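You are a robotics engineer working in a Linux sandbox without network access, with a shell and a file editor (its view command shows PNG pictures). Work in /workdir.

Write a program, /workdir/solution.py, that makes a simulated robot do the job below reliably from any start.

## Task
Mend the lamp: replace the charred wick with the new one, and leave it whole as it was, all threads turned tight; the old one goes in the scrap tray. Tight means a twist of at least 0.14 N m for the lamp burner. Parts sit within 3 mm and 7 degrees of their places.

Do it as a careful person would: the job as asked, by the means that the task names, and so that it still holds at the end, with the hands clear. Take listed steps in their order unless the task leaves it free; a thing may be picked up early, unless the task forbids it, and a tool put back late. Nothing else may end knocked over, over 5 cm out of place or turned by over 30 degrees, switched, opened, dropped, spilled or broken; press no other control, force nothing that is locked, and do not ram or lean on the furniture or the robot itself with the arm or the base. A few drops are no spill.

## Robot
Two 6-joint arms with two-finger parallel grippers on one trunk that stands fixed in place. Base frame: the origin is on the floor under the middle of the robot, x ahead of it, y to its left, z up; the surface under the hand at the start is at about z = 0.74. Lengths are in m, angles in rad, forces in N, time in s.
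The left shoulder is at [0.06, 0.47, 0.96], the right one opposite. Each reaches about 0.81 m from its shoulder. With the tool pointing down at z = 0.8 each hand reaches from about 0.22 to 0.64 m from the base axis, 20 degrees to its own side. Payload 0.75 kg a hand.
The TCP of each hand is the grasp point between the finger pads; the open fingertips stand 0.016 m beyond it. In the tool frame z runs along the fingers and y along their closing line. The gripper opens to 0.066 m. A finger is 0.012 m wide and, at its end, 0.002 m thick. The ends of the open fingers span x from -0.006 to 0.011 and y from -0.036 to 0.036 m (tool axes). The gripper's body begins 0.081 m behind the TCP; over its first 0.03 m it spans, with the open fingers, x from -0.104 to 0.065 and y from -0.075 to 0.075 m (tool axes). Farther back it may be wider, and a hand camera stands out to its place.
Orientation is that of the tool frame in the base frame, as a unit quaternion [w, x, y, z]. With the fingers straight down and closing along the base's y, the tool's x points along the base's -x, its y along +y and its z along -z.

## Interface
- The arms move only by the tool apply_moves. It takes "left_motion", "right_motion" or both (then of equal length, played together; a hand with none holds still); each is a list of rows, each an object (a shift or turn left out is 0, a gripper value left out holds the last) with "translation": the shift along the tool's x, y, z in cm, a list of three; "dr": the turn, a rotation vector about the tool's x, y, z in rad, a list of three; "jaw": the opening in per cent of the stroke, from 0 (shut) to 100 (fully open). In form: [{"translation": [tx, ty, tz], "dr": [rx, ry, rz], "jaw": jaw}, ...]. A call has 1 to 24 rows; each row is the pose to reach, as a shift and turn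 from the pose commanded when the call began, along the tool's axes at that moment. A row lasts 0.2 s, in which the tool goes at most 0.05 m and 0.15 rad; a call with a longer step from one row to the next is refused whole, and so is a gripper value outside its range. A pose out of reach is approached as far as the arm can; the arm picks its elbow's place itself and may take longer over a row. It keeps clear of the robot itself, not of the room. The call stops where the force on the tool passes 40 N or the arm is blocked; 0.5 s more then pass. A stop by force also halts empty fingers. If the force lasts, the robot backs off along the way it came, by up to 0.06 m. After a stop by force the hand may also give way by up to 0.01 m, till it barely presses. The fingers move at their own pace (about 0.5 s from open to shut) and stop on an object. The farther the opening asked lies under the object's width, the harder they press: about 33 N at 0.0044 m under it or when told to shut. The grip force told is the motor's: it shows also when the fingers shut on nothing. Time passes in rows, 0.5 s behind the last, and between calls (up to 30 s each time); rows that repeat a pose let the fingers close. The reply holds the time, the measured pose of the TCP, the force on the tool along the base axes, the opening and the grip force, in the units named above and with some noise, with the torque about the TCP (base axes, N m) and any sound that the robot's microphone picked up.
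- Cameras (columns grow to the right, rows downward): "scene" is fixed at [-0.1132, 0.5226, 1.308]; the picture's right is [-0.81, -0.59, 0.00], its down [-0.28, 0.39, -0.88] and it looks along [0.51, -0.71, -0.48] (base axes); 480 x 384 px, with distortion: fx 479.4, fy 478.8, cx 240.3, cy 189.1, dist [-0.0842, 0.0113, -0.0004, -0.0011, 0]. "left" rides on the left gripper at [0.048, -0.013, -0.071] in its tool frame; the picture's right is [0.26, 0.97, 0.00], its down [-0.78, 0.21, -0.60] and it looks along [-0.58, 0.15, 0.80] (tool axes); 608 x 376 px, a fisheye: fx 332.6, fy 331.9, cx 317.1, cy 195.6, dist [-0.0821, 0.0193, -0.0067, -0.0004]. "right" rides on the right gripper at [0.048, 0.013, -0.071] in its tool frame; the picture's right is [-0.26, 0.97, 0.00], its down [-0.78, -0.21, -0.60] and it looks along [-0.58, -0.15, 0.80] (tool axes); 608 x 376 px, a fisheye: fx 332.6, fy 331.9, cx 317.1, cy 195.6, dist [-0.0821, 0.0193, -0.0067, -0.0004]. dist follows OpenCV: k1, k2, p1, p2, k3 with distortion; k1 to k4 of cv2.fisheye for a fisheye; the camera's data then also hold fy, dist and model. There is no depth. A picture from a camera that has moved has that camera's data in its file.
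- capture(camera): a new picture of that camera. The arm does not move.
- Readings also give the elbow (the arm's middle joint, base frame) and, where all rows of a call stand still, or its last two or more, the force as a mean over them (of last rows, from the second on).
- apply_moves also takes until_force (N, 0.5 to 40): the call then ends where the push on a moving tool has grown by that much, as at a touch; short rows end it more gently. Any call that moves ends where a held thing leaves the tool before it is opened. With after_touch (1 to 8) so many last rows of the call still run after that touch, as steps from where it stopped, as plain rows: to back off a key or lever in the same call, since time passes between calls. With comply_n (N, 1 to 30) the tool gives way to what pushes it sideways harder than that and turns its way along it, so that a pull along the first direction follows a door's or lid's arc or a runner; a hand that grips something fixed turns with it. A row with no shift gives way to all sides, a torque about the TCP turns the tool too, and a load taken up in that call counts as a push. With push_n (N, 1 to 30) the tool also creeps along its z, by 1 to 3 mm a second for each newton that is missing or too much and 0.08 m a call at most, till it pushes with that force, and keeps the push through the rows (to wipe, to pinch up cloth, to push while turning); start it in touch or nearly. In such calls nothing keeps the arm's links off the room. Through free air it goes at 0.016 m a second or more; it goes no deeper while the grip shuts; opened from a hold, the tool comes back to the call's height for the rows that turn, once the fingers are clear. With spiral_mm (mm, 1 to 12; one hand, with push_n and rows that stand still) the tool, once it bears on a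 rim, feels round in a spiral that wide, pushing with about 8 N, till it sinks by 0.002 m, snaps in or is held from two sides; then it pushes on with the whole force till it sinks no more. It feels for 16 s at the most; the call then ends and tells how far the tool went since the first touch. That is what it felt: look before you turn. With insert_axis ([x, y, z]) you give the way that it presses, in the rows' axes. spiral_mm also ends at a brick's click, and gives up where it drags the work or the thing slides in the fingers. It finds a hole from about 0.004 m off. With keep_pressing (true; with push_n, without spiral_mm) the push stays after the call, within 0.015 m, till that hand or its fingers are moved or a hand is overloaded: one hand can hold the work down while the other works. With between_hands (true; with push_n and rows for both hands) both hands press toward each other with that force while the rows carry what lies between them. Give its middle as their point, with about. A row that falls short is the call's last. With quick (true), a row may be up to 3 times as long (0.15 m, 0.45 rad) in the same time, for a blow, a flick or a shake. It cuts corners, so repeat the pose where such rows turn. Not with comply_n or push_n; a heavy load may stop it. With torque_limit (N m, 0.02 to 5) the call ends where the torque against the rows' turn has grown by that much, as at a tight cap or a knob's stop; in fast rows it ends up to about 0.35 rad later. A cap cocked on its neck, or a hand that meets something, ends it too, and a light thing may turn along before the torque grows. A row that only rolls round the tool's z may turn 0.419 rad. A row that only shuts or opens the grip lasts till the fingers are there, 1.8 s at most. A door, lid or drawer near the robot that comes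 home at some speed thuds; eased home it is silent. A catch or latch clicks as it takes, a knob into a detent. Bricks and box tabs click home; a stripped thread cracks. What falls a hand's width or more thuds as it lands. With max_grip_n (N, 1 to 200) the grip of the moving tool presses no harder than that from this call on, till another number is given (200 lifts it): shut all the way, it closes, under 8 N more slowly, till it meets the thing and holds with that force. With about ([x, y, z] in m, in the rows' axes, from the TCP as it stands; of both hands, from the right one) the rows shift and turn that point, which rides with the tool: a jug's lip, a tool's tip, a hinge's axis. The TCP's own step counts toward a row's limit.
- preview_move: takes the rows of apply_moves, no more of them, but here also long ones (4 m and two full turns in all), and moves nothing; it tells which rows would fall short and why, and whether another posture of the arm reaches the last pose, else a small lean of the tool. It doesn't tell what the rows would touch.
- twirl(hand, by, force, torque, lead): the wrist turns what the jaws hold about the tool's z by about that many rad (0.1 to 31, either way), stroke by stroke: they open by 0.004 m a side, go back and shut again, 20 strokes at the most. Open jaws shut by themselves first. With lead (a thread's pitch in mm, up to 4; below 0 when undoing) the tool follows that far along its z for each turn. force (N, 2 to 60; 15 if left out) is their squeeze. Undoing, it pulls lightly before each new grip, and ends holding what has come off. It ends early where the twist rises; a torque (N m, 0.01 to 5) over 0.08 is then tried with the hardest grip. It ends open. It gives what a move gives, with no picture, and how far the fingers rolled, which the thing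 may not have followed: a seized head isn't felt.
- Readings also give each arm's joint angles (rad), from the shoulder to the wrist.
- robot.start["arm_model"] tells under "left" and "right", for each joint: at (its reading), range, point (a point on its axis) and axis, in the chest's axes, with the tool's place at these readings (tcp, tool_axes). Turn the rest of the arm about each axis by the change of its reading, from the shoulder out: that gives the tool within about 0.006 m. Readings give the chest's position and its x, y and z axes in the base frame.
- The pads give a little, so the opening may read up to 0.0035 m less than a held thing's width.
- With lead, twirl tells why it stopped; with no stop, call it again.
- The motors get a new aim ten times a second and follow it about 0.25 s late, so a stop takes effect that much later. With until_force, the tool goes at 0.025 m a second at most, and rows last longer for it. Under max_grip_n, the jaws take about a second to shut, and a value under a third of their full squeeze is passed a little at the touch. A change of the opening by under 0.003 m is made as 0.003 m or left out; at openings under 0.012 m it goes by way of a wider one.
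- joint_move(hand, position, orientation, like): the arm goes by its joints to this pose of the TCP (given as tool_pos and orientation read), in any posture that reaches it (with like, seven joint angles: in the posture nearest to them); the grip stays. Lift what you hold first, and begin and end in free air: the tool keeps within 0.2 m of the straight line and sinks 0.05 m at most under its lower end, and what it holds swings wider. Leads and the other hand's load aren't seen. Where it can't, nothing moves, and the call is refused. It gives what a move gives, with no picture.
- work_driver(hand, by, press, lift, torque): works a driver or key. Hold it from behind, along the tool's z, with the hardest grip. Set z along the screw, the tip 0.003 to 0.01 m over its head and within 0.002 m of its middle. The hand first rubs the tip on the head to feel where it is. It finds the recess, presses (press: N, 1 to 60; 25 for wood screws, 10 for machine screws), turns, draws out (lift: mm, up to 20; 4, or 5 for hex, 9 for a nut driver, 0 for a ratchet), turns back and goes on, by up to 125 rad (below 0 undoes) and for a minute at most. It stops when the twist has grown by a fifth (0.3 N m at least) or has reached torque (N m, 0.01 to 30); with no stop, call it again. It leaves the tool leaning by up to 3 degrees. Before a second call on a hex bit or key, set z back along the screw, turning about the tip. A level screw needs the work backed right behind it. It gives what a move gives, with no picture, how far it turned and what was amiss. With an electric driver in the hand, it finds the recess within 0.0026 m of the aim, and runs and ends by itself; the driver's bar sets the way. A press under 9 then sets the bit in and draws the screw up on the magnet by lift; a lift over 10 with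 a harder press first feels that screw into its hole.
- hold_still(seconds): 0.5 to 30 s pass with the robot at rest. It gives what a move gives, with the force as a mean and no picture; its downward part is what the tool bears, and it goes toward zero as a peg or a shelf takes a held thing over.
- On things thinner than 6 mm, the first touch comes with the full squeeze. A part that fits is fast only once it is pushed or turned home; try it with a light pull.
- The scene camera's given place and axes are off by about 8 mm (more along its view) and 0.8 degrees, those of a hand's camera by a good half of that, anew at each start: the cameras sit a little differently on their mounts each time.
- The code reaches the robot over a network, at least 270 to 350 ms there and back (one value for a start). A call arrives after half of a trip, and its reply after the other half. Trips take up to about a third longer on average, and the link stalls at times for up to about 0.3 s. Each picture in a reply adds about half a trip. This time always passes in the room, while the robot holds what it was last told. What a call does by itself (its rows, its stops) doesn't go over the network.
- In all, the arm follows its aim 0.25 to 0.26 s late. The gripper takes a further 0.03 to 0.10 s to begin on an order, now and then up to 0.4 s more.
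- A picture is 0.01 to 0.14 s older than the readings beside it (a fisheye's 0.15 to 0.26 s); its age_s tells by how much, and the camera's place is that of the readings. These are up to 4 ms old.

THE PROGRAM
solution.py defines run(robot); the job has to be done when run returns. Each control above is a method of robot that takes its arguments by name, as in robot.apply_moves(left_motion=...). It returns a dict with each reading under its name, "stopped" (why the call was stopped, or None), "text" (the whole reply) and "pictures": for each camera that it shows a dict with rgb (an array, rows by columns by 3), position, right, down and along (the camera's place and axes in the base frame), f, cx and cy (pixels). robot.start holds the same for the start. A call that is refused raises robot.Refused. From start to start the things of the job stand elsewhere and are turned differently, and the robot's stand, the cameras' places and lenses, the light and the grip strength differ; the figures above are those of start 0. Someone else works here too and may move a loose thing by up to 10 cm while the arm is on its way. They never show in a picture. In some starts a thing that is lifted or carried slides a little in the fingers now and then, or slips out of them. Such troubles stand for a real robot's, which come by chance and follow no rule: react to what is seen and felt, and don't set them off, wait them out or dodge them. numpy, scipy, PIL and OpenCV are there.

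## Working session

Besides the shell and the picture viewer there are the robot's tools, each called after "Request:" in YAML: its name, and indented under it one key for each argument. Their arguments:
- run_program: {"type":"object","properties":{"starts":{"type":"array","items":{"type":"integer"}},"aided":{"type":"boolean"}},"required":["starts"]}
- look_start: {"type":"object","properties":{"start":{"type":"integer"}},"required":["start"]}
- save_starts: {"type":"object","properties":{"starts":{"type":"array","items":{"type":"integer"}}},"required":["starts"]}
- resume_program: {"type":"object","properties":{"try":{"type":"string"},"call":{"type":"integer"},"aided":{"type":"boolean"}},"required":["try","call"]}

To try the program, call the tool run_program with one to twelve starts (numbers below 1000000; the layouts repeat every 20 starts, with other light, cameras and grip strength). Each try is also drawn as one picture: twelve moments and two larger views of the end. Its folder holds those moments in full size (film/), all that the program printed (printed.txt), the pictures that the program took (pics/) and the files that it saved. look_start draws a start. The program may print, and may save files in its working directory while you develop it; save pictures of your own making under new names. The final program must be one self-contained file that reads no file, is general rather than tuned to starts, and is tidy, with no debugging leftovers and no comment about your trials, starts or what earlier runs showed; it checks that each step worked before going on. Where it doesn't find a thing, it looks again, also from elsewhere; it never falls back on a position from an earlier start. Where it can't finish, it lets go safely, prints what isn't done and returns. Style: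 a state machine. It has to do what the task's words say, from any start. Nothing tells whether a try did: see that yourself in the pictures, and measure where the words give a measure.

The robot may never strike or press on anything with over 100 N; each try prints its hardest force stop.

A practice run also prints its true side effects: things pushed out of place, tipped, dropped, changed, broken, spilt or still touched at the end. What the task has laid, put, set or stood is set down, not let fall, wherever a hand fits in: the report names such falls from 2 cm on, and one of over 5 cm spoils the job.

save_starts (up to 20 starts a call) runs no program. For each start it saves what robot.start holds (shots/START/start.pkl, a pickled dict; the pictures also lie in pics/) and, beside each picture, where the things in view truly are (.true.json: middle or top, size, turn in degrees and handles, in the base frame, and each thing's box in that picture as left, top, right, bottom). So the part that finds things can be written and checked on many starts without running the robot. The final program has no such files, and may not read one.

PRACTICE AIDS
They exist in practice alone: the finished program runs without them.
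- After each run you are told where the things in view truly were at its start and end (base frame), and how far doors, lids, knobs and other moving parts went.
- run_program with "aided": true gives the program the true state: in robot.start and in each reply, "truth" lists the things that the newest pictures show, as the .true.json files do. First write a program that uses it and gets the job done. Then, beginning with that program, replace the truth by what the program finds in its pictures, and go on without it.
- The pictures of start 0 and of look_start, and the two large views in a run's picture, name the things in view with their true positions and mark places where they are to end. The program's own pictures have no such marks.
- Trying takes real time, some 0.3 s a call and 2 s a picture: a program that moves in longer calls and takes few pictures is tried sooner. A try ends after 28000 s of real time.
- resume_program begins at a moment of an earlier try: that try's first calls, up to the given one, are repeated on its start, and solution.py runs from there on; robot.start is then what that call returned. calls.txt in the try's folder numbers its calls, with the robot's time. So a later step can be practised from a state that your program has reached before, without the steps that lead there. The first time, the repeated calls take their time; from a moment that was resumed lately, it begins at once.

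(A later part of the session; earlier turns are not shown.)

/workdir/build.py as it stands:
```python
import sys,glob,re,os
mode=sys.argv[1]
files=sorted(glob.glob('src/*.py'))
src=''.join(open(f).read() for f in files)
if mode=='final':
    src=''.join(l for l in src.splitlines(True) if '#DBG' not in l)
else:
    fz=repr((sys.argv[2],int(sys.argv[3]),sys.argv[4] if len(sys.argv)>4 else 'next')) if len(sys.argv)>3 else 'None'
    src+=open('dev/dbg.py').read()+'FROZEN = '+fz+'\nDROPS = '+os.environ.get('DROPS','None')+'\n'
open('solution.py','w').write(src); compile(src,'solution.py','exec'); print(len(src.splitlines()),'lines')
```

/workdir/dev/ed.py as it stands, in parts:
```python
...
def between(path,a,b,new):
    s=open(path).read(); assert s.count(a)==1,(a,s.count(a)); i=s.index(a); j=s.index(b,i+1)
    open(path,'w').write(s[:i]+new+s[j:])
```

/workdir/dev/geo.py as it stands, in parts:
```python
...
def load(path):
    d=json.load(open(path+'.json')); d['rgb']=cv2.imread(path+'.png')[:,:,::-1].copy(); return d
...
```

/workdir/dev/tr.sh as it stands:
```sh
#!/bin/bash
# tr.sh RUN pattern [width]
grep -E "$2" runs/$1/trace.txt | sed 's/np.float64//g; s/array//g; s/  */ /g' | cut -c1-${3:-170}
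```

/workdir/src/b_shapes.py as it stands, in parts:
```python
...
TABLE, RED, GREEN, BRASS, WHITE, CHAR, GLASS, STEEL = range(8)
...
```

```bash
cd /workdir && cp -r src dev/src_v6 && python3 - <<'E'
exec(open('dev/ed.py').read())
between('src/b_shapes.py', "    'chimney': [(19", "    'shade': [", """    'chimney': [(19, 0, GLASS, 0), (22, 0, GLASS, 1), (22, 18.5, GLASS, 0), (28.8, 35, GLASS, 0),
                (28.8, 47, GLASS, 0), (17.2, 72, GLASS, 0), (22, 72, GLASS, 0),
                (22, 75.3, GLASS, 0), (17.1, 75.3, GLASS, 0), (17.1, 126, GLASS, 1),
                (14.5, 126, GLASS, 1), (14.5, 0, GLASS, 0)],
""")
E
sed -n 18,40p src/b_shapes.py; cat dev/ed.py; cat dev/freeze.py; ls runs | tail -30; cat dev/rec.sh
```

```text
    'foot': [(0, 0, RED, 0), (56, 0, RED, 1), (56, 5.8, RED, 1), (44.3, 11.9, RED, 0),
             (52, 21.9, RED, 1), (52, 37.9, RED, 1), (42, 49, RED, 1), (16.9, 53.4, BRASS, 0),
             (16.9, 60.8, BRASS, 1), (15.4, 62, BRASS, 0), (6.6, 62, BRASS, 0),
             (6.6, 92, BRASS, 1), (5.4, 92, BRASS, 1), (5.4, 62, BRASS, 0), (0, 62, BRASS, 0)],
    'old wick': wick_profile(CHAR),
    'new wick': wick_profile(WHITE),
    'burner': [(17.5, 0, BRASS, 0), (21, 0, BRASS, 1), (21, 11.9, BRASS, 0), (26, 11.9, BRASS, 1),
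               (26, 29.1, BRASS, 1), (25, 29.1, BRASS, 0), (22.8, 27, BRASS, 1),
               (22.8, 15, BRASS, 0), (13, 15, BRASS, 0), (13, 33, BRASS, 1), (11.1, 33, BRASS, 1),
               (11.1, 11.8, BRASS, 1), (17.5, 11, BRASS, 0), (17.5, 0, BRASS, 0)],
    'chimney': [(19, 0, GLASS, 0), (22, 0, GLASS, 1), (22, 18.5, GLASS, 0), (28.8, 35, GLASS, 0),
                (28.8, 47, GLASS, 0), (17.2, 72, GLASS, 0), (22, 72, GLASS, 0),
                (22, 75.3, GLASS, 0), (17.1, 75.3, GLASS, 0), (17.1, 126, GLASS, 1),
                (14.5, 126, GLASS, 1), (14.5, 0, GLASS, 0)],
    'shade': [(57, 0, GREEN, 0), (59, 0, GREEN, 1), (59, 2.65, GREEN, 1), (20.9, 30.2, GREEN, 1),
              (20.9, 42, GREEN, 1), (17.9, 42, GREEN, 1), (17.9, 28.3, GREEN, 1),
              (57, 0, GREEN, 0)],
}
# Height of each part's underside over the table in the whole lamp.
SEATS = {'foot': 0.0, 'old wick': 0.062, 'new wick': 0.062, 'burner': 0.054, 'chimney': 0.069,
         'shade': 0.119}
THREAD, LEAD = 0.004, 0.002 / TURN  # the burner's thread: its length, and its rise per rad

def sub(path, pairs):
    s=open(path).read()
    for a,b in pairs:
        assert s.count(a)==1,(path,a,s.count(a))
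        s=s.replace(a,b)
    open(path,'w').write(s)
def between(path,a,b,new):
    s=open(path).read(); assert s.count(a)==1,(a,s.count(a)); i=s.index(a); j=s.index(b,i+1)
    open(path,'w').write(s[:i]+new+s[j:])
# freeze.py RUN CALL : replay the run with its own source up to CALL, and pickle the Mender
import sys,pickle,os
RUN,CALL=sys.argv[1],int(sys.argv[2])
os.makedirs('/tmp/rp_'+RUN,exist_ok=True); os.makedirs('/workdir/dev/frozen',exist_ok=True)
text=open(f'/workdir/runs/{RUN}/solution.py').read(); os.chdir('/tmp/rp_'+RUN)
exec(text)
L=pickle.load(open(f'/workdir/runs/{RUN}/log.pkl','rb'))
class Done(BaseException): pass
class R:
    class Refused(Exception): pass
    def __getattr__(s,n): raise Done()
if globals().get('FROZEN'):
    tap=Tap(R(),L[:CALL+1],FROZEN[1]); m=thaw(tap)
else:
    tap=Tap(R(),L[:CALL+1]); m=Mender(tap)
if 'rig' in globals(): rig(m)
try: m.run()
except Done: pass
m.robot=None; m.troubles=[]
m.hands.__dict__.pop('cross',None)
for a in m.hands.arms: a.robot=None
for g in m.world.glimpses: g[-2].image=None
if L[0][0]=='start': pickle.dump(L[0][2]['pictures'],open('/workdir/dev/frozen/%s_pics.pkl'%RUN[-7:].lstrip('_'),'wb'))
pickle.dump((m,dict(TRUTH)),open(f'/workdir/dev/frozen/{RUN}_{CALL}.pkl','wb'))
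print(CLOCK,[(t.parts,t.pose is None) for t in m.world.things],[a.load and a.load.name for a in m.hands.arms])
019_start32
019_start33
019_start37
019_start38
019_start39
020_start30
021_start30
022_start40
022_start43
022_start44
022_start45
022_start49
022_start51
022_start53
022_start58
023_start44
024_start44
025_start60
025_start61
025_start62
025_start63
025_start64
025_start65
025_start66
025_start67
025_start68
025_start69
025_start70
025_start71
026_start65
#!/bin/bash
# rec.sh RUN [n] : recovery story
bash dev/tr.sh $1 'STATE|hint|stance|seen. *. chim|not seen|TROUBLE|pick|put down|slide|tipped|closed|on lamp|DROPPED|hover miss|lower' 330 | awk '!/stance/ || ($(NF-5)+$(NF-4)>0.55)' | sed -E 's/foot \[[^|]*\| //; s/(old|new) wick \[[^|]*\|//g; s/old \[.*//; s/burner \[[^|]*\|//; s/\| tray.*//' | cut -c1-200 | head -${2:-50}
```

```bash
cd /workdir && tail -6 runs/025_start61/calls.txt | cut -c1-150; tail -3 runs/025_start61/trace.txt | cut -c1-400; python3 dev/freeze.py 025_start61 42 && python3 build.py dev 025_start61 42 recover
```

```text
40 79.4 s apply_moves
41 84.4 s apply_moves
42 88.3 s hold_still
43 89.7 s apply_moves
44 90.1 s capture
45 90.6 s capture
41 84 DROPPED ['chimney', 0, 0.36, 0, 0, 1] [0.4  0.1  0.96]
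45 90 LANDED foot [360.  70. 740.] t0 | old wick [360.  70. 802.] t0 | new wick [ 360. -101.  740.] t0 | burner [360.  70. 794.] t0 | chimney [527. 218. 720.] t126 | shade [549. 236. 695.] t132 | tray [ 460. -270.  740.] t0
45 90 END foot [360.  70. 740.] y-90.0 t0 | old [0. 0. 0.] t0 | bur [0. 0. 0.] t0 y-90.0 foot [360.  70. 740.] t0 | old wick [360.  70. 802.] t0 | new wick [ 360. -101.  740.] t0 | burner [360.  70. 794.] t0 | chimney [527. 218. 720.] t126 | shade [549. 236. 695.] t132 | tray [ 460. -270.  740.] t0
[88.3, 42, 0] [(['foot', 'old wick', 'burner'], False), (['new wick'], False), (['tray'], False), (['chimney', 'shade'], True)] ['chimney', None]
1965 lines
```

Request:
resume_program:
  try: "025_start61"
  call: 42
  aided: true

```text
start 61: the program ran to its end; ended at 1030 s after 541 calls; force stops 0; side effects: none; picture: runs/027_start61/film.png
truly, at the start (base frame, m): new wick middle [0.36, -0.101, 0.756], turned -155.0 degrees; lamp chimney middle [0.36, 0.07, 0.872], turned -90.0 degrees; lamp shade middle [0.36, 0.07, 0.88], turned -90.0 degrees; lamp burner middle [0.36, 0.07, 0.81], turned -90.0 degrees; charred wick middle [0.36, 0.07, 0.818], turned -90.0 degrees; lamp scrap top [0.46, -0.27, 0.744], turned -90.0 degrees; paraffin lamp foot middle [0.36, 0.07, 0.786], turned -90.0 degrees; scrap tray middle [0.46, -0.27, 0.751], turned -90.0 degrees; mould side middle [0.39, -0.418, 0.773], turned 180.0 degrees; leaflet middle [0.687, -0.076, 0.873], turned -91.0 degrees; mould side middle [0.39, -0.462, 0.773], turned 180.0 degrees; long divider middle [0.39, -0.509, 0.77], turned 0.0 degrees
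truly, at the end (base frame, m): new wick middle [0.355, 0.075, 0.818], turned -150.0 degrees; lamp chimney middle [0.356, 0.075, 0.872], turned -110.0 degrees; lamp shade middle [0.356, 0.075, 0.88], turned -117.0 degrees; lamp burner middle [0.356, 0.075, 0.81], turned 178.0 degrees; charred wick middle [0.461, -0.27, 0.76], turned -119.0 degrees; lamp scrap top [0.462, -0.269, 0.744], turned -90.0 degrees; mould side middle [0.39, -0.418, 0.773], turned 180.0 degrees; mould side middle [0.39, -0.462, 0.773], turned 180.0 degrees; long divider middle [0.39, -0.509, 0.77], turned 0.0 degrees; scrap tray middle [0.462, -0.269, 0.751], turned -90.0 degrees; clamping frame middle [0.302, -0.68, 0.757], turned -90.0 degrees; mould base middle [0.47, -0.68, 0.748], turned -90.0 degrees; paraffin lamp foot middle [0.356, 0.075, 0.786], turned -83.0 degrees
fit_new_wick: the new wick does not go into its seat
fit_new_wick: row 1 steps farther than a row can; nothing moved
The lamp is mended.
```

```bash
cd /workdir && bash dev/rec.sh 027_start61 130
```

```text
42 88 STATE recover
45 92 STATE search
49 98 on lamp chimney 0.043 [ 7.91 -2.11 14.79] 2.406 
52 103 hint chimney 0.592 [517.86 225. ] [527. 218.]
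52 103 hint chimney 0.5 [532.14 239.29] [527. 218.]
52 103 hint chimney 0.495 [510.71 196.43] [527. 218.]
55 112 hint chimney 0.693 [525. 217.86] [527. 218.]
61 129 stance chimney 128 0.826 0.411 0.438 [525. 217.86] [527. 218.]
61 129 stance chimney 128 0.826 0.425 0.43 [525. 217.86] [527. 218.]
61 129 stance chimney 128 0.616 0.152 0.417 [510.71 196.43] [527. 218.]
61 129 stance chimney 128 0.573 0.372 0.41 [539.29 196.43] [527. 218.]
61 129 seen l chimney 0.43 moved [-17.53 9.77] res [0. 0. 0.] [36.54 28.43] err [-4.12 -2.02] mark None
61 129 slide [[20.94 33.41 43.84 44.43 14.28 30.23 31.56 32.51]
61 129 STATE stand_up
65 146 seen l chimney 0.395 moved [1.34 0.62] res [0. 0. 0.] [36.53 28.4 ] err [-2.8 -1.44] mark None
66 147 pick chimney left pitch, yaw [-0.45 1.24] of [-0.75 1.24]
70 154 seen l chimney 0.369 moved [-0.47 0.96] res [0. 0. 0.] [36.45 28.4 ] err [-3.35 -0.48] mark None
70 154 hover miss [ 1.1 -1.55 -0.95] [-0.49 -0.52 -0.13]
73 160 closed chimney 0.043 [ 0.66 -0.73 -1.26] [ 1.36 -1.44 -0.81] lift 1.3 
75 167 tipped    chimney [490. 186. 728.] t64 | shade [503. 198. 717.] t70 
76 168 lower 3.0 height -10.859 off [12.01 4.99 8.87] lift 7.1 
79 172 STATE search
83 180 hint chimney 0.866 [467.86 189.29] [472. 189.]
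89 195 stance chimney 62 0.861 0.581 0.339 [467.86 189.29] [472. 189.]
89 195 stance chimney 62 0.861 0.623 0.337 [467.86 189.29] [472. 189.]
89 195 stance chimney 62 0.715 0.594 0.339 [446.43 196.43] [472. 189.]
89 195 stance chimney 62 0.701 0.579 0.34 [467.86 210.71] [472. 189.]
89 195 stance chimney 62 0.701 0.377 0.331 [467.86 210.71] [472. 189.]
89 195 seen l chimney 0.337 moved [-10.27 6.12] res [0. 0. 0.] [34.81 36.96] err [-3.98 -1.19] mark None
89 195 slide [[ 6.88 30.83 31.6 32.02 37.86 43.48 44.7 42.41]
89 195 STATE stand_up
93 213 seen l chimney 0.528 moved [-0.16 0.08] res [0. 0. 0.] [35.17 37.02] err [-3.75 -1.04] mark None
94 215 pick shade left pitch, yaw [ 0.45 -1.81] of [-0.75 1.33]
98 223 seen l chimney 0.384 moved [-2.1 -0.78] res [0. 0. 0.] [35.96 36.52] err [-4.97 -2.37] mark None
98 223 hover miss [ 1.06 0.08 -0.08] [ 0.22 -0.07 0.1 ]
101 228 closed shade 0.041 [0.58 1.34 1.24] [1.5 1.64 1.68] lift 0.3 
103 236 tipped    chimney [423. 138. 739.] t2 | shade [424. 137. 810.] t5 
104 237 lower 5.0 height -3.977 off [ 0.98 0.09 -0.82] lift 2.6 
105 238 lower 5.0 height -9.141 off [ 0.54 1.08 -1.02] lift 3.4 
106 240 lower 5.0 height -14.328 off [ 0.37 0.89 -1.17] lift 1.6 
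107 241 lower 5.0 height -18.027 off [ 1.03 -0.19 0.04] lift 3.0 
108 242 lower 3.0 height -21.675 off [ 1.05 -0.2 -0.59] lift 2.0 
109 243 lower 3.0 height -22.698 off [ 1.64 -0.3 1.4 ] lift 4.8 
110 244 lower 3.0 height -22.81 off [ 2.41 -0.22 4.35] lift 5.5 
113 248 STATE search
117 257 hint chimney 0.782 [417.86 132.14] [419. 135.]
123 274 stance chimney 0 0.788 0.382 0.309 [417.86 132.14] [419. 135.]
123 274 stance chimney 0 0.647 0.381 0.306 [425. 153.57] [419. 135.]
123 274 stance chimney 0 0.595 0.378 0.307 [396.43 139.29] [419. 135.]
123 274 seen l chimney 0.309 moved [-3.05 0.49] res [-0.33 -0.57 0.05] [0.29 0.4 ] err [-4.19 -2.37] mark 3
123 274 STATE move_chimney
127 294 seen l chimney 0.36 moved [-0.61 0.33] res [ 0.06 -0.18 -0.16] [0.06 0.28] err [-4.8 -2.04] mark 3
127 294 pick chimney left pitch, yaw [0. 0.] of [ 0. -1.6]
137 308 seen l chimney 0.39 moved [-0.55 0.14] res [ 0.01 -0.02 -0.18] [0.1 0.18] err [-5.35 -1.9 ] mark 3
137 308 hover miss [-0.27 -0.18 0.95] [-0.08 0.18 -0.27]
140 314 closed chimney 0.034 [ 0.59 -0.97 0.82] [ 1.17 -1.16 0.81] lift -0.7 
142 315 put down chimney [0.49 0.17 0.74] yaw 0.0
146 323 lower 5.0 height 0.067 off [ 0.59 0.83 -1.85] lift 1.7 
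147 324 lower 3.0 height -0.157 off [1.15 0.41 0.96] lift 7.4 
148 325 lower 3.0 height -0.208 off [ 1.91 -0.04 4.03] lift 9.7 
152 328 seen l chimney 0.41 moved [-2.26 1.56] res [ 0.08 -0.11 -0.12] [-0.05 0.17] err [-4.71 -2.51] mark 4
152 328 STATE take_off_burner
165 348 hover miss [ 0.34 -0.44 -0.62] [ 0.14 -0.04 -0.51]
168 354 closed burner 0.051 [ 1.15 -1.84 -0.64] [ 2.9 -1.06 0.78] lift 1.4 
183 380 hover miss [-0.18 -0.54 0.03] [-0.24 -0.01 -0.26]
186 385 closed burner 0.051 [ 0.03 -0.82 0.72] [-0.51 0.44 0.11] lift -0.4 
199 407 hover miss [ 0.5 -0.01 0.31] [ 0.13 0.13 -0.16]
202 413 closed burner 0.05 [0.25 0.51 1.19] [-0.8 0.68 1.47] lift -0.4 
213 432 hover miss [-0.57 0.14 -0.74] [-0.03 -0.11 -0.32]
216 437 closed burner 0.05 [-0.58 0.1 0.1 ] [-0.7 0.47 -0.76] lift 0.2 
221 445 STATE set_aside
221 445 put down burner [ 0.28 -0.03 0.74] yaw 0.0
225 454 lower 5.0 height 2.492 off [ 0.87 -1.14 0.66] lift 1.8 
226 455 lower 3.0 height 0.17 off [ 0.73 -0.95 1.35] lift 2.0 
227 456 lower 3.0 height -0.317 off [ 0.77 -1.07 3.87] lift 8.0 
231 459 STATE scrap_old_wick
238 478 pick old wick right pitch, yaw [0.24 0. ] of [ 0.24 -1.6 ]
260 510 hover miss [0.01 0.88 0.14] [ 0.11 0.47 -0.8 ]
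263 515 closed old wick 0.019 [-0.25 0.01 1.39] [-1.17 -1. 0.95] lift 0.3 
276 538 hover miss [-0.37 0.48 -0.38] [ 0.12 -0.14 -0.57]
278 542 lower 5.0 height 5.205 off [-0.8 -1.58 -0.72] lift 3.5 foot [355. 75. 740.] y-83.0 t0
279 543 lower 3.0 height 4.475 off [-0.34 -1.34 1.56] lift 9.8 foot [355. 75. 740.] y-83.0 t0
280 544 lower 3.0 height 4.333 off [ 1.05 -0.53 4.49] lift 13.7 foot [355. 75. 740.] y-83.0 t0
287 554 STATE fit_new_wick
291 560 pick new wick right pitch, yaw [0.26 0. ] of [ 0.26 -1.6 ]
307 583 hover miss [ 0.82 0.12 -0.44] [-0.24 -0.26 -0.02]
310 588 closed new wick 0.02 [ 0.33 -0.41 -1.28] [ 0.39 -0.32 -1.68] lift -0.7 foot [355. 75. 740.] y-83.0 t0
329 618 hover miss [-0.03 0.69 1.71] [-0.14 -0.22 0.47]
342 637 hover miss [-0.15 0.41 1.31] [-0.09 -0.36 0.48]
343 639 lower 10.0 height 91.371 off [0.58 0.92 4.48] lift 8.6 new [ 1. 1. 29.] t1
344 640 lower 5.0 height 89.565 off [1.99 2.18 7.7 ] lift 9.1 new [ 2. 3. 25.] t9
345 642 TROUBLE the new wick does not go into its seat new [ 2. 1. 57.] t11 foot [356. 75. 740.] t0 |    chimney [490. 168. 740.] t0 | shade [490. 167. 790.] t0 
345 642 STATE recover
345 642 STATE fit_new_wick
351 654 TROUBLE row 1 steps farther than a row can; nothing moved new [ 0. -1. 33.] t1 foot [356. 75. 740.] t0 |    chimney [490. 168. 740.] t0 | shade [490. 167. 790.] t0 
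351 654 STATE recover
351 654 STATE fit_new_wick
376 691 hover miss [ 0.46 -0.39 -0.78] [ 0.3 0.03 -0.54]
377 693 lower 10.0 height 88.001 off [ 0.26 -0.4 1.18] lift 3.0 new [ 0. -1. 26.] t0
378 694 lower 5.0 height 83.188 off [-0.11 -0.78 1.35] lift 3.1 new [ 0. -1. 21.] t0
379 696 lower 5.0 height 78.295 off [-0.13 -1.01 1.44] lift 3.2 new [ 0. -1. 16.] t0
380 697 lower 5.0 height 71.701 off [ 0.13 -0.55 -0.1 ] lift 2.9 new [ 0. -1. 10.] t0
381 698 lower 5.0 height 68.302 off [ 0.08 -0.62 1.52] lift 2.3 new [ 0. -1. 6.] t0
382 699 lower 5.0 height 63.997 off [-0.4 -0.81 2.21] lift 3.5 new [ 0. -1. 2.] t0
383 700 lower 3.0 height 62.055 off [-0.06 -0.58 3.27] lift 6.8 new [ 0. -1. 0.] t0
384 702 lower 3.0 height 61.874 off [ 0.26 -0.08 6.1 ] lift 8.6 new [0. 0. 0.] t1
388 705 STATE fit_burner
394 722 pick burner left pitch, yaw [0. 0.] of [ 0. -1.6]
402 733 hover miss [0.02 0.72 1.81] [ 0.04 -0.13 -0.2 ]
405 738 closed burner 0.05 [ 0.28 1.72 -0.76] [ 0.31 1.08 -1.24] lift 0.5 new [ 0. -1. 0.] t0
420 761 hover miss [ 0.15 -0.36 0.92] [-0.08 -0.42 -0.09]
421 763 lower 10.0 height 78.188 off [0.04 0.92 1.01] lift 2.5 new [-1. 0. 0.] t0 | bur [-1. 1. 24.] t0 y180.0
422 764 lower 5.0 height 72.161 off [-0.14 1.01 -0.02] lift 3.5 new [-1. 0. 0.] t0 | bur [-1. 1. 18.] t0 y180.0
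423 766 lower 5.0 height 67.262 off [-0.04 1.42 0.09] lift 3.5 new [-1. 0. 0.] t0 | bur [-1. 1. 14.] t0 y180.0
424 767 lower 5.0 height 62.856 off [0.03 1.42 0.69] lift 3.1 new [-1. 0. 0.] t0 | bur [-1. 1. 9.] t0 y179.0
425 768 lower 5.0 height 57.797 off [0.59 0.47 0.63] lift 3.3 new [0. 0. 0.] t0 | bur [0. 0. 4.] t0 y180.0
426 769 lower 3.0 height 57.755 off [0.75 0.35 3.58] lift 7.4 new [0. 0. 0.] t0 | bur [0. 0. 4.] t0 y180.0
430 773 STATE tighten_burner
453 807 hover miss [ 0.44 -0.86 -1.43] [-0.05 0.06 0.11]
456 811 hover miss [-0.04 -0.15 0.73] [-0.01 -0.13 -0.12]
459 816 closed burner 0.051 [-0.11 -0.06 0.25] [0.24 0.5 0.3 ] lift 0.7 new [0. 0. 0.] t0 | bur [0. 0. 4.] t0 y-180.0
478 851 hover miss [-0.45 -0.3 0.27] [-0.03 0.11 0.08]
481 856 closed burner 0.05 [-0.34 0.11 -1.05] [ 0.34 0.55 -0.82] lift -0.1 new [-1. 0. 0.] t0 | bur [0. 0. 2.] t0 y-106.0
500 893 hover miss [-0.07 0.2 -0.89] [ 0.02 -0.25 -0.28]
503 898 closed burner 0.05 [ 0.58 -0.38 0.16] [ 0.5 -0.06 -0.32] lift -0.2 new [-1. 0. 0.] t0 | bur [0. 0. 1.] t0 y-30.0
517 920 STATE fit_chimney
521 927 seen l chimney 0.367 moved [ 0.23 -0.03] res [ 0.14 -0.1 -0.11] [-0.1 0.19] err [-4.48 -2.53] mark 4
521 927 pick chimney left pitch, yaw [0. 0.] of [ 0. -1.6]
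535 947 seen l chimney 0.395 moved [-0.36 -0.12] res [-0.01 -0.11 -0.03] [-0.05 0.19] err [-4.85 -2.66] mark 4
535 947 hover miss [-0.53 0.33 -1.01] [ 0.02 -0. -0.67]
```

View /workdir/runs/027_start61/film.png

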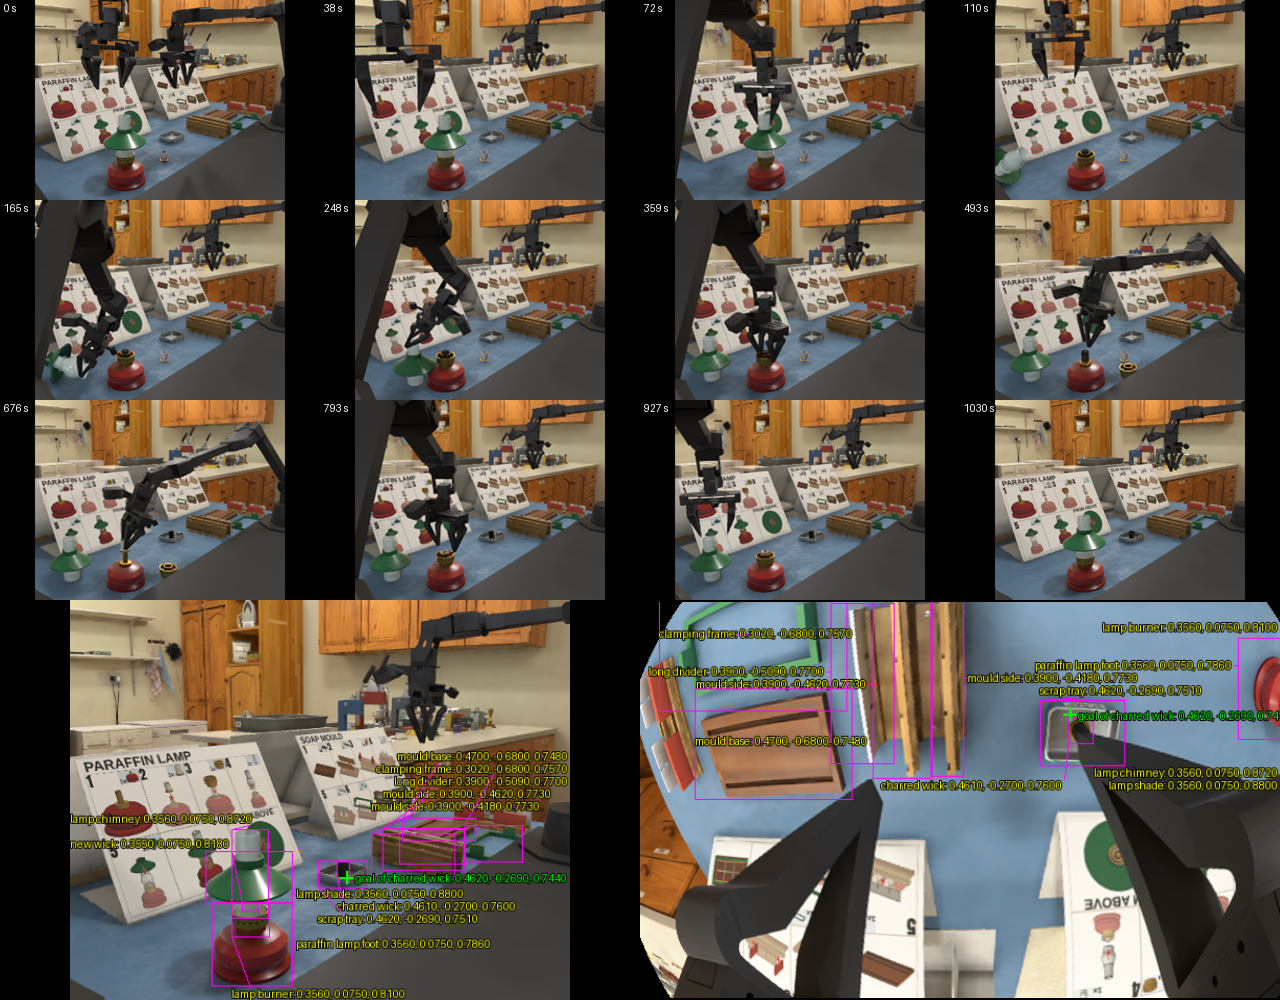

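```bash
cd /workdir && awk '$1>=310 && $1<=378' runs/027_start61/trace.txt | cut -c1-230 | sed -E 's/foot \[[^|]*\| //' | head -90
```

```text
310 588 closed new wick 0.02 [ 0.33 -0.41 -1.28] [ 0.39 -0.32 -1.68] lift -0.7 foot [355.  75. 740.] y-83.0 t0
311 590 lifted new wick foot [355.  75. 740.] y-83.0 t0
312 590   in hand new wick 0.474 1 [ 4.82 -0.14 23.2 ] [-14.82   0.34] moved [ 0.68 -0.54 -0.58] w 0.02
315 598   in hand new wick 0.361 1 [ 4.94 -0.23 23.12] [-14.91   0.52] moved [ 0.12 -0.09 -0.09] w 0.02
315 598   seen r foot 0.384 moved [0.8 1.1] res [-0.11  0.06  0.59] [-0.01 -0.22] err [-4.72  0.82] mark 9
318 603   settle [ 0.83 -0.59  0.27]
320 606   settle [-0.57 -0.19  0.65]
322 609   settle [0.88 1.88 1.78]
324 612   settle [0.31 1.02 2.03]
326 615   settle [-0.39  1.43  0.56]
328 618   settle [ 0.35 -0.28  1.62]
329 618   in hand new wick 0.359 1 [ 4.96 -0.12 23.06] [-14.89   0.37] moved [ 0.02  0.1  -0.05] w 0.02
329 618   seen r foot 0.47 moved [-0.11 -0.98] res [ 0.19 -0.15  0.24] [-0.29 -0.09] err [-4.83 -0.16] mark 9
329 618   hover miss [-0.03  0.69  1.71] [-0.14 -0.22  0.47]
331 622   settle [ 1.36 -0.61  2.38]
333 625   settle [ 0.88 -0.28 -1.43]
335 628   settle [-0.18  0.03  2.65]
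337 631   settle [-0.96 -0.31 -1.01]
339 634   settle [ 1.19 -0.02 -1.14]
341 637   settle [-0.19  0.31  1.33]
342 637   in hand new wick 0.359 1 [ 4.96 -0.1  23.05] [-14.84   0.28] moved [-0.01  0.03 -0.01] w 0.02
342 637   seen r foot 0.476 moved [-0.14 -0.12] res [0.08 0.   0.03] [-0.22 -0.11] err [-4.97 -0.28] mark 9
342 637   hover miss [-0.15  0.41  1.31] [-0.09 -0.36  0.48]
342 637 insert new wick yaw 0.0 new [ 1.  0. 36.] t1
343 639   lower 10.0 height 91.371 off [0.58 0.92 4.48] lift 8.6 new [ 1.  1. 29.] t1
344 640   lower 5.0 height 89.565 off [1.99 2.18 7.7 ] lift 9.1 new [ 2.  3. 25.] t9
345 642 TROUBLE the new wick does not go into its seat new [ 2.  1. 57.] t11 foot [356.  75. 740.] t0 | old wick [ 461. -270.  744.] t0 | new wick [358.  76. 859.] t11 | burner [286. -31. 740.] t0
345 642 STATE recover
345 642 STATE fit_new_wick
348 647   in hand new wick 0.341 10 [ 7.29 -0.04 21.78] [-24.79  -0.39] moved [ 2.33  0.06 -1.26] w 0.019
348 647   seen r foot 0.379 moved [-0.06 -0.3 ] res [ 0.1   0.05 -0.17] [-0.16 -0.05] err [-6.03 -0.59] mark 10
351 654   settle [ 0.03 -1.67 -1.34]
351 654 TROUBLE row 1 steps farther than a row can; nothing moved new [ 0. -1. 33.] t1 foot [356.  75. 740.] t0 | old wick [ 461. -270.  744.] t0 | new wick [356.  74. 835.] t1 | burner [286. -31.
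351 654 STATE recover
351 654 STATE fit_new_wick
354 659   in hand new wick 0.442 1 [ 7.15  0.08 22.  ] [-24.75  -0.82] moved [-0.14  0.12  0.22] w 0.019
354 659   seen r foot 0.401 moved [0.08 0.01] res [-0.11 -0.02  0.1 ] [ 0.05 -0.01] err [-5.95 -0.58] mark 10
357 664   settle [-0.24 -0.06 -1.52]
359 667   settle [-0.2   0.52  0.59]
361 670   settle [ 0.36 -1.54  1.08]
363 673   settle [ 0.66 -0.48 -0.49]
365 676   settle [ 1.27 -0.39 -0.5 ]
367 679   settle [-0.74  0.99  0.26]
369 682   settle [-0.58 -1.07  1.06]
371 685   settle [-0.94  0.37 -0.62]
373 688   settle [ 0.9  -0.47  0.67]
375 691   settle [ 0.53 -0.32 -0.63]
376 691   in hand new wick 0.42 1 [ 7.19  0.13 22.  ] [-24.87  -0.97] moved [ 0.04  0.05 -0.01] w 0.019
376 691   seen r foot 0.481 moved [0.08 0.12] res [0.07 0.03 0.31] [-0.22  0.01] err [-5.87 -0.45] mark 10
376 691   hover miss [ 0.46 -0.39 -0.78] [ 0.3   0.03 -0.54]
376 691 insert new wick yaw 0.0 new [ 0.  0. 34.] t0
377 693   lower 10.0 height 88.001 off [ 0.26 -0.4   1.18] lift 3.0 new [ 0. -1. 26.] t0
378 694   lower 5.0 height 83.188 off [-0.11 -0.78  1.35] lift 3.1 new [ 0. -1. 21.] t0
```

```bash
cd /workdir && cat dev/rp2.py; python3 - <<'E'
import pickle,numpy as np
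np.set_printoptions(precision=4,suppress=True,linewidth=200)
L=pickle.load(open('runs/027_start61/log.pkl','rb'))
for i in list(range(316,330))+list(range(349,362)):
    n,k,r=L[i]
    if n=='apply_moves':
        rows=k.get('right_motion')
        print(i,len(rows),np.array(rows[0].get('translation',[0,0,0])),np.array(rows[0].get('dr',[0,0,0])),'| last',np.array(rows[-1].get('translation',[0,0,0])),np.array(rows[-1].get('dr',[0,0,0])),np.array(r['right_joint angles']))
E
sed -n 350,356p runs/027_start61/calls.txt
```

```text
# rp2.py RUN CALL : replay a run with its own source; collects (call, view, shape, guess, fit) of every fit_near in FITS
import sys,pickle,os
def replay(RUN,CALL):
    os.makedirs('/tmp/rp_'+RUN,exist_ok=True)
    text=open(f'/workdir/runs/{RUN}/solution.py').read(); here=os.getcwd(); os.chdir('/tmp/rp_'+RUN)
    G=sys.modules['__main__'].__dict__; exec(text,G)
    L=pickle.load(open(f'/workdir/runs/{RUN}/log.pkl','rb'))
    class Done(BaseException): pass
    class R:
        class Refused(Exception): pass
        def __getattr__(s,n): raise Done()
    if G.get('FROZEN'): tap=G['Tap'](R(),L[:CALL+1],G['FROZEN'][1]); m=G['thaw'](tap)
    else: tap=G['Tap'](R(),L[:CALL+1]); m=G['Mender'](tap)
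    out=[]; view0=m.hands.view
    def view(arm):
        v=view0(arm); out.append(dict(call=G['CLOCK'][1],picture=L[G['CLOCK'][1]][2]['pictures'][arm.name],mount=v.mount,width=v.width,tool=v.tool,usable=np.packbits(v.usable),truth=dict(G['TRUTH']),arm=arm.name,q=arm.q,load=arm.load and arm.load.name)); return v
    m.hands.view=view; G['rig'](m)
    try: m.run()
    except (Done,SystemExit): pass
    os.chdir(here); return out
import numpy as np
if __name__=='__main__':
    run_,call_=sys.argv[1],int(sys.argv[2]); o_=replay(run_,call_); pickle.dump(o_,open(f'/workdir/dev/snap/{run_}.pkl','wb')); print([d['call'] for d in o_])
316 6 [0. 0. 0.] [0. 0. 0.] | last [-3.5118 -2.1561 -0.1819] [-0.0281 -0.0164  0.0562] [1.089 0.871 0.    0.801 0.072 1.182 0.017]
317 1 [0. 0. 0.] [0. 0. 0.] | last [0. 0. 0.] [0. 0. 0.] [1.089 0.871 0.    0.799 0.072 1.182 0.017]
318 4 [ 0.5019 -0.9376  0.7968] [0.0201 0.007  0.0021] | last [ 0.9931 -2.2454  2.5024] [0.0399 0.0057 0.0097] [1.066 0.878 0.    0.864 0.045 1.107 0.023]
319 2 [-1.2257  1.7746 -2.9088] [-0.0294 -0.0312 -0.0109] | last [-1.4686  2.7001 -4.057 ] [-0.0446 -0.03   -0.0172] [1.087 0.864 0.    0.824 0.075 1.169 0.023]
320 4 [ 1.0025 -1.4878  2.1086] [0.0237 0.0307 0.0095] | last [ 1.5381 -2.8009  3.7998] [0.0436 0.0294 0.017 ] [1.068 0.88  0.    0.86  0.042 1.112 0.023]
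321 2 [-1.2879  1.6993 -2.9923] [-0.0288 -0.0341 -0.0102] | last [-1.526   2.6268 -4.1419] [-0.044  -0.0329 -0.0165] [1.086 0.873 0.    0.803 0.07  1.18  0.023]
322 4 [ 1.1286 -1.4559  2.2291] [0.0208 0.032  0.0116] | last [ 1.6695 -2.7714  3.9188] [0.0408 0.0307 0.0193] [1.068 0.881 0.    0.852 0.044 1.108 0.023]
323 2 [-1.2076  1.7591 -3.0506] [-0.0281 -0.0323 -0.0119] | last [-1.4452  2.6906 -4.1967] [-0.0433 -0.031  -0.0182] [1.086 0.871 0.    0.806 0.079 1.182 0.023]
324 4 [ 1.1723 -1.5384  2.3288] [0.0234 0.0344 0.011 ] | last [ 1.7149 -2.8573  4.0132] [0.0434 0.0331 0.0186] [1.068 0.885 0.    0.845 0.045 1.121 0.023]
325 2 [-1.3059  1.7625 -3.1217] [-0.0259 -0.0386 -0.0136] | last [-1.5422  2.6929 -4.2664] [-0.0411 -0.0373 -0.0199] [1.089 0.866 0.    0.808 0.072 1.18  0.024]
326 4 [ 1.2793 -1.5771  2.4888] [0.0201 0.0378 0.0145] | last [ 1.839  -2.8906  4.1695] [0.0402 0.0365 0.022 ] [1.068 0.883 0.    0.853 0.049 1.11  0.026]
327 2 [-1.3694  1.7359 -3.2058] [-0.0244 -0.0384 -0.0145] | last [-1.6071  2.6677 -4.3482] [-0.0396 -0.0372 -0.0207] [1.086 0.864 0.    0.824 0.073 1.161 0.026]
328 4 [ 1.2842 -1.5105  2.3865] [0.0203 0.041  0.0129] | last [ 1.8397 -2.823   4.0691] [0.0404 0.0397 0.0205] [1.066 0.88  0.    0.859 0.047 1.114 0.026]
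349 10 [0. 0. 0.] [0. 0. 0.] | last [-3.5349 -2.5395 -1.9548] [ 0.1697 -0.2241  0.4895] [ 1.15   0.742  0.     1.082 -0.218  0.901  0.602]
350 1 [0. 0. 0.] [0. 0. 0.] | last [0. 0. 0.] [0. 0. 0.] [ 1.15   0.74   0.     1.08  -0.218  0.901  0.602]
351 4 [ 1.6976 -1.221   2.5518] [0.0254 0.0396 0.0025] | last [ 2.2548 -2.1277  4.2937] [0.0321 0.0388 0.0158] [ 1.134  0.771  0.     1.115 -0.227  0.848  0.618]
352 12 [-2.0587  0.6095 -2.8718] [-0.0238 -0.0379 -0.0034] | last [ 0.9212  4.8484 -7.9579] [-0.2098 -0.0328 -0.3554] [ 1.171  0.6    0.     1.271 -0.005  0.796  0.152]
353 4 [ 1.8218 -1.3043  2.3365] [0.0229 0.0394 0.002 ] | last [ 2.5488 -2.6087  3.8723] [0.0441 0.0362 0.021 ] [ 1.15   0.627  0.     1.311 -0.038  0.73   0.164]
355 5 [0. 0. 0.] [0. 0. 0.] | last [-3.2874 -1.8472  0.2383] [-0.0332 -0.0129 -0.0313] [1.096 0.705 0.    1.152 0.038 0.806 0.04 ]
356 1 [0. 0. 0.] [0. 0. 0.] | last [0. 0. 0.] [0. 0. 0.] [1.096 0.705 0.    1.15  0.04  0.806 0.04 ]
357 4 [ 0.9798 -0.8163  0.9461] [ 0.0162  0.0153 -0.0028] | last [ 1.7991 -2.0155  2.5481] [ 0.0354  0.0143 -0.0014] [1.073 0.74  0.    1.176 0.019 0.754 0.031]
358 2 [-2.192   1.5985 -3.0294] [-0.0242 -0.0417 -0.0069] | last [-2.6458  2.4518 -4.1266] [-0.0389 -0.0407 -0.0082] [1.101 0.707 0.    1.155 0.03  0.805 0.038]
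359 4 [ 1.8764 -1.4741  2.2314] [0.0213 0.0395 0.0069] | last [ 2.747  -2.6696  3.8077] [0.0405 0.0387 0.0079] [1.077 0.738 0.    1.173 0.009 0.757 0.038]
360 2 [-2.1667  1.514  -2.9697] [-0.0278 -0.04    0.0007] | last [-2.6245  2.3682 -4.0679] [-0.0427 -0.0391 -0.0007] [1.098 0.709 0.    1.15  0.038 0.803 0.038]
361 4 [ 1.9574 -1.4248  2.2573] [0.0234 0.0402 0.0025] | last [ 2.8221 -2.63    3.8284] [0.0426 0.0392 0.0036] [1.073 0.733 0.    1.182 0.01  0.756 0.038]
350 651.9 s apply_moves
351 653.5 s apply_moves
352 657.2 s apply_moves
353 658.8 s apply_moves
354 659.2 s capture
355 661.5 s apply_moves
356 662.6 s apply_moves
```

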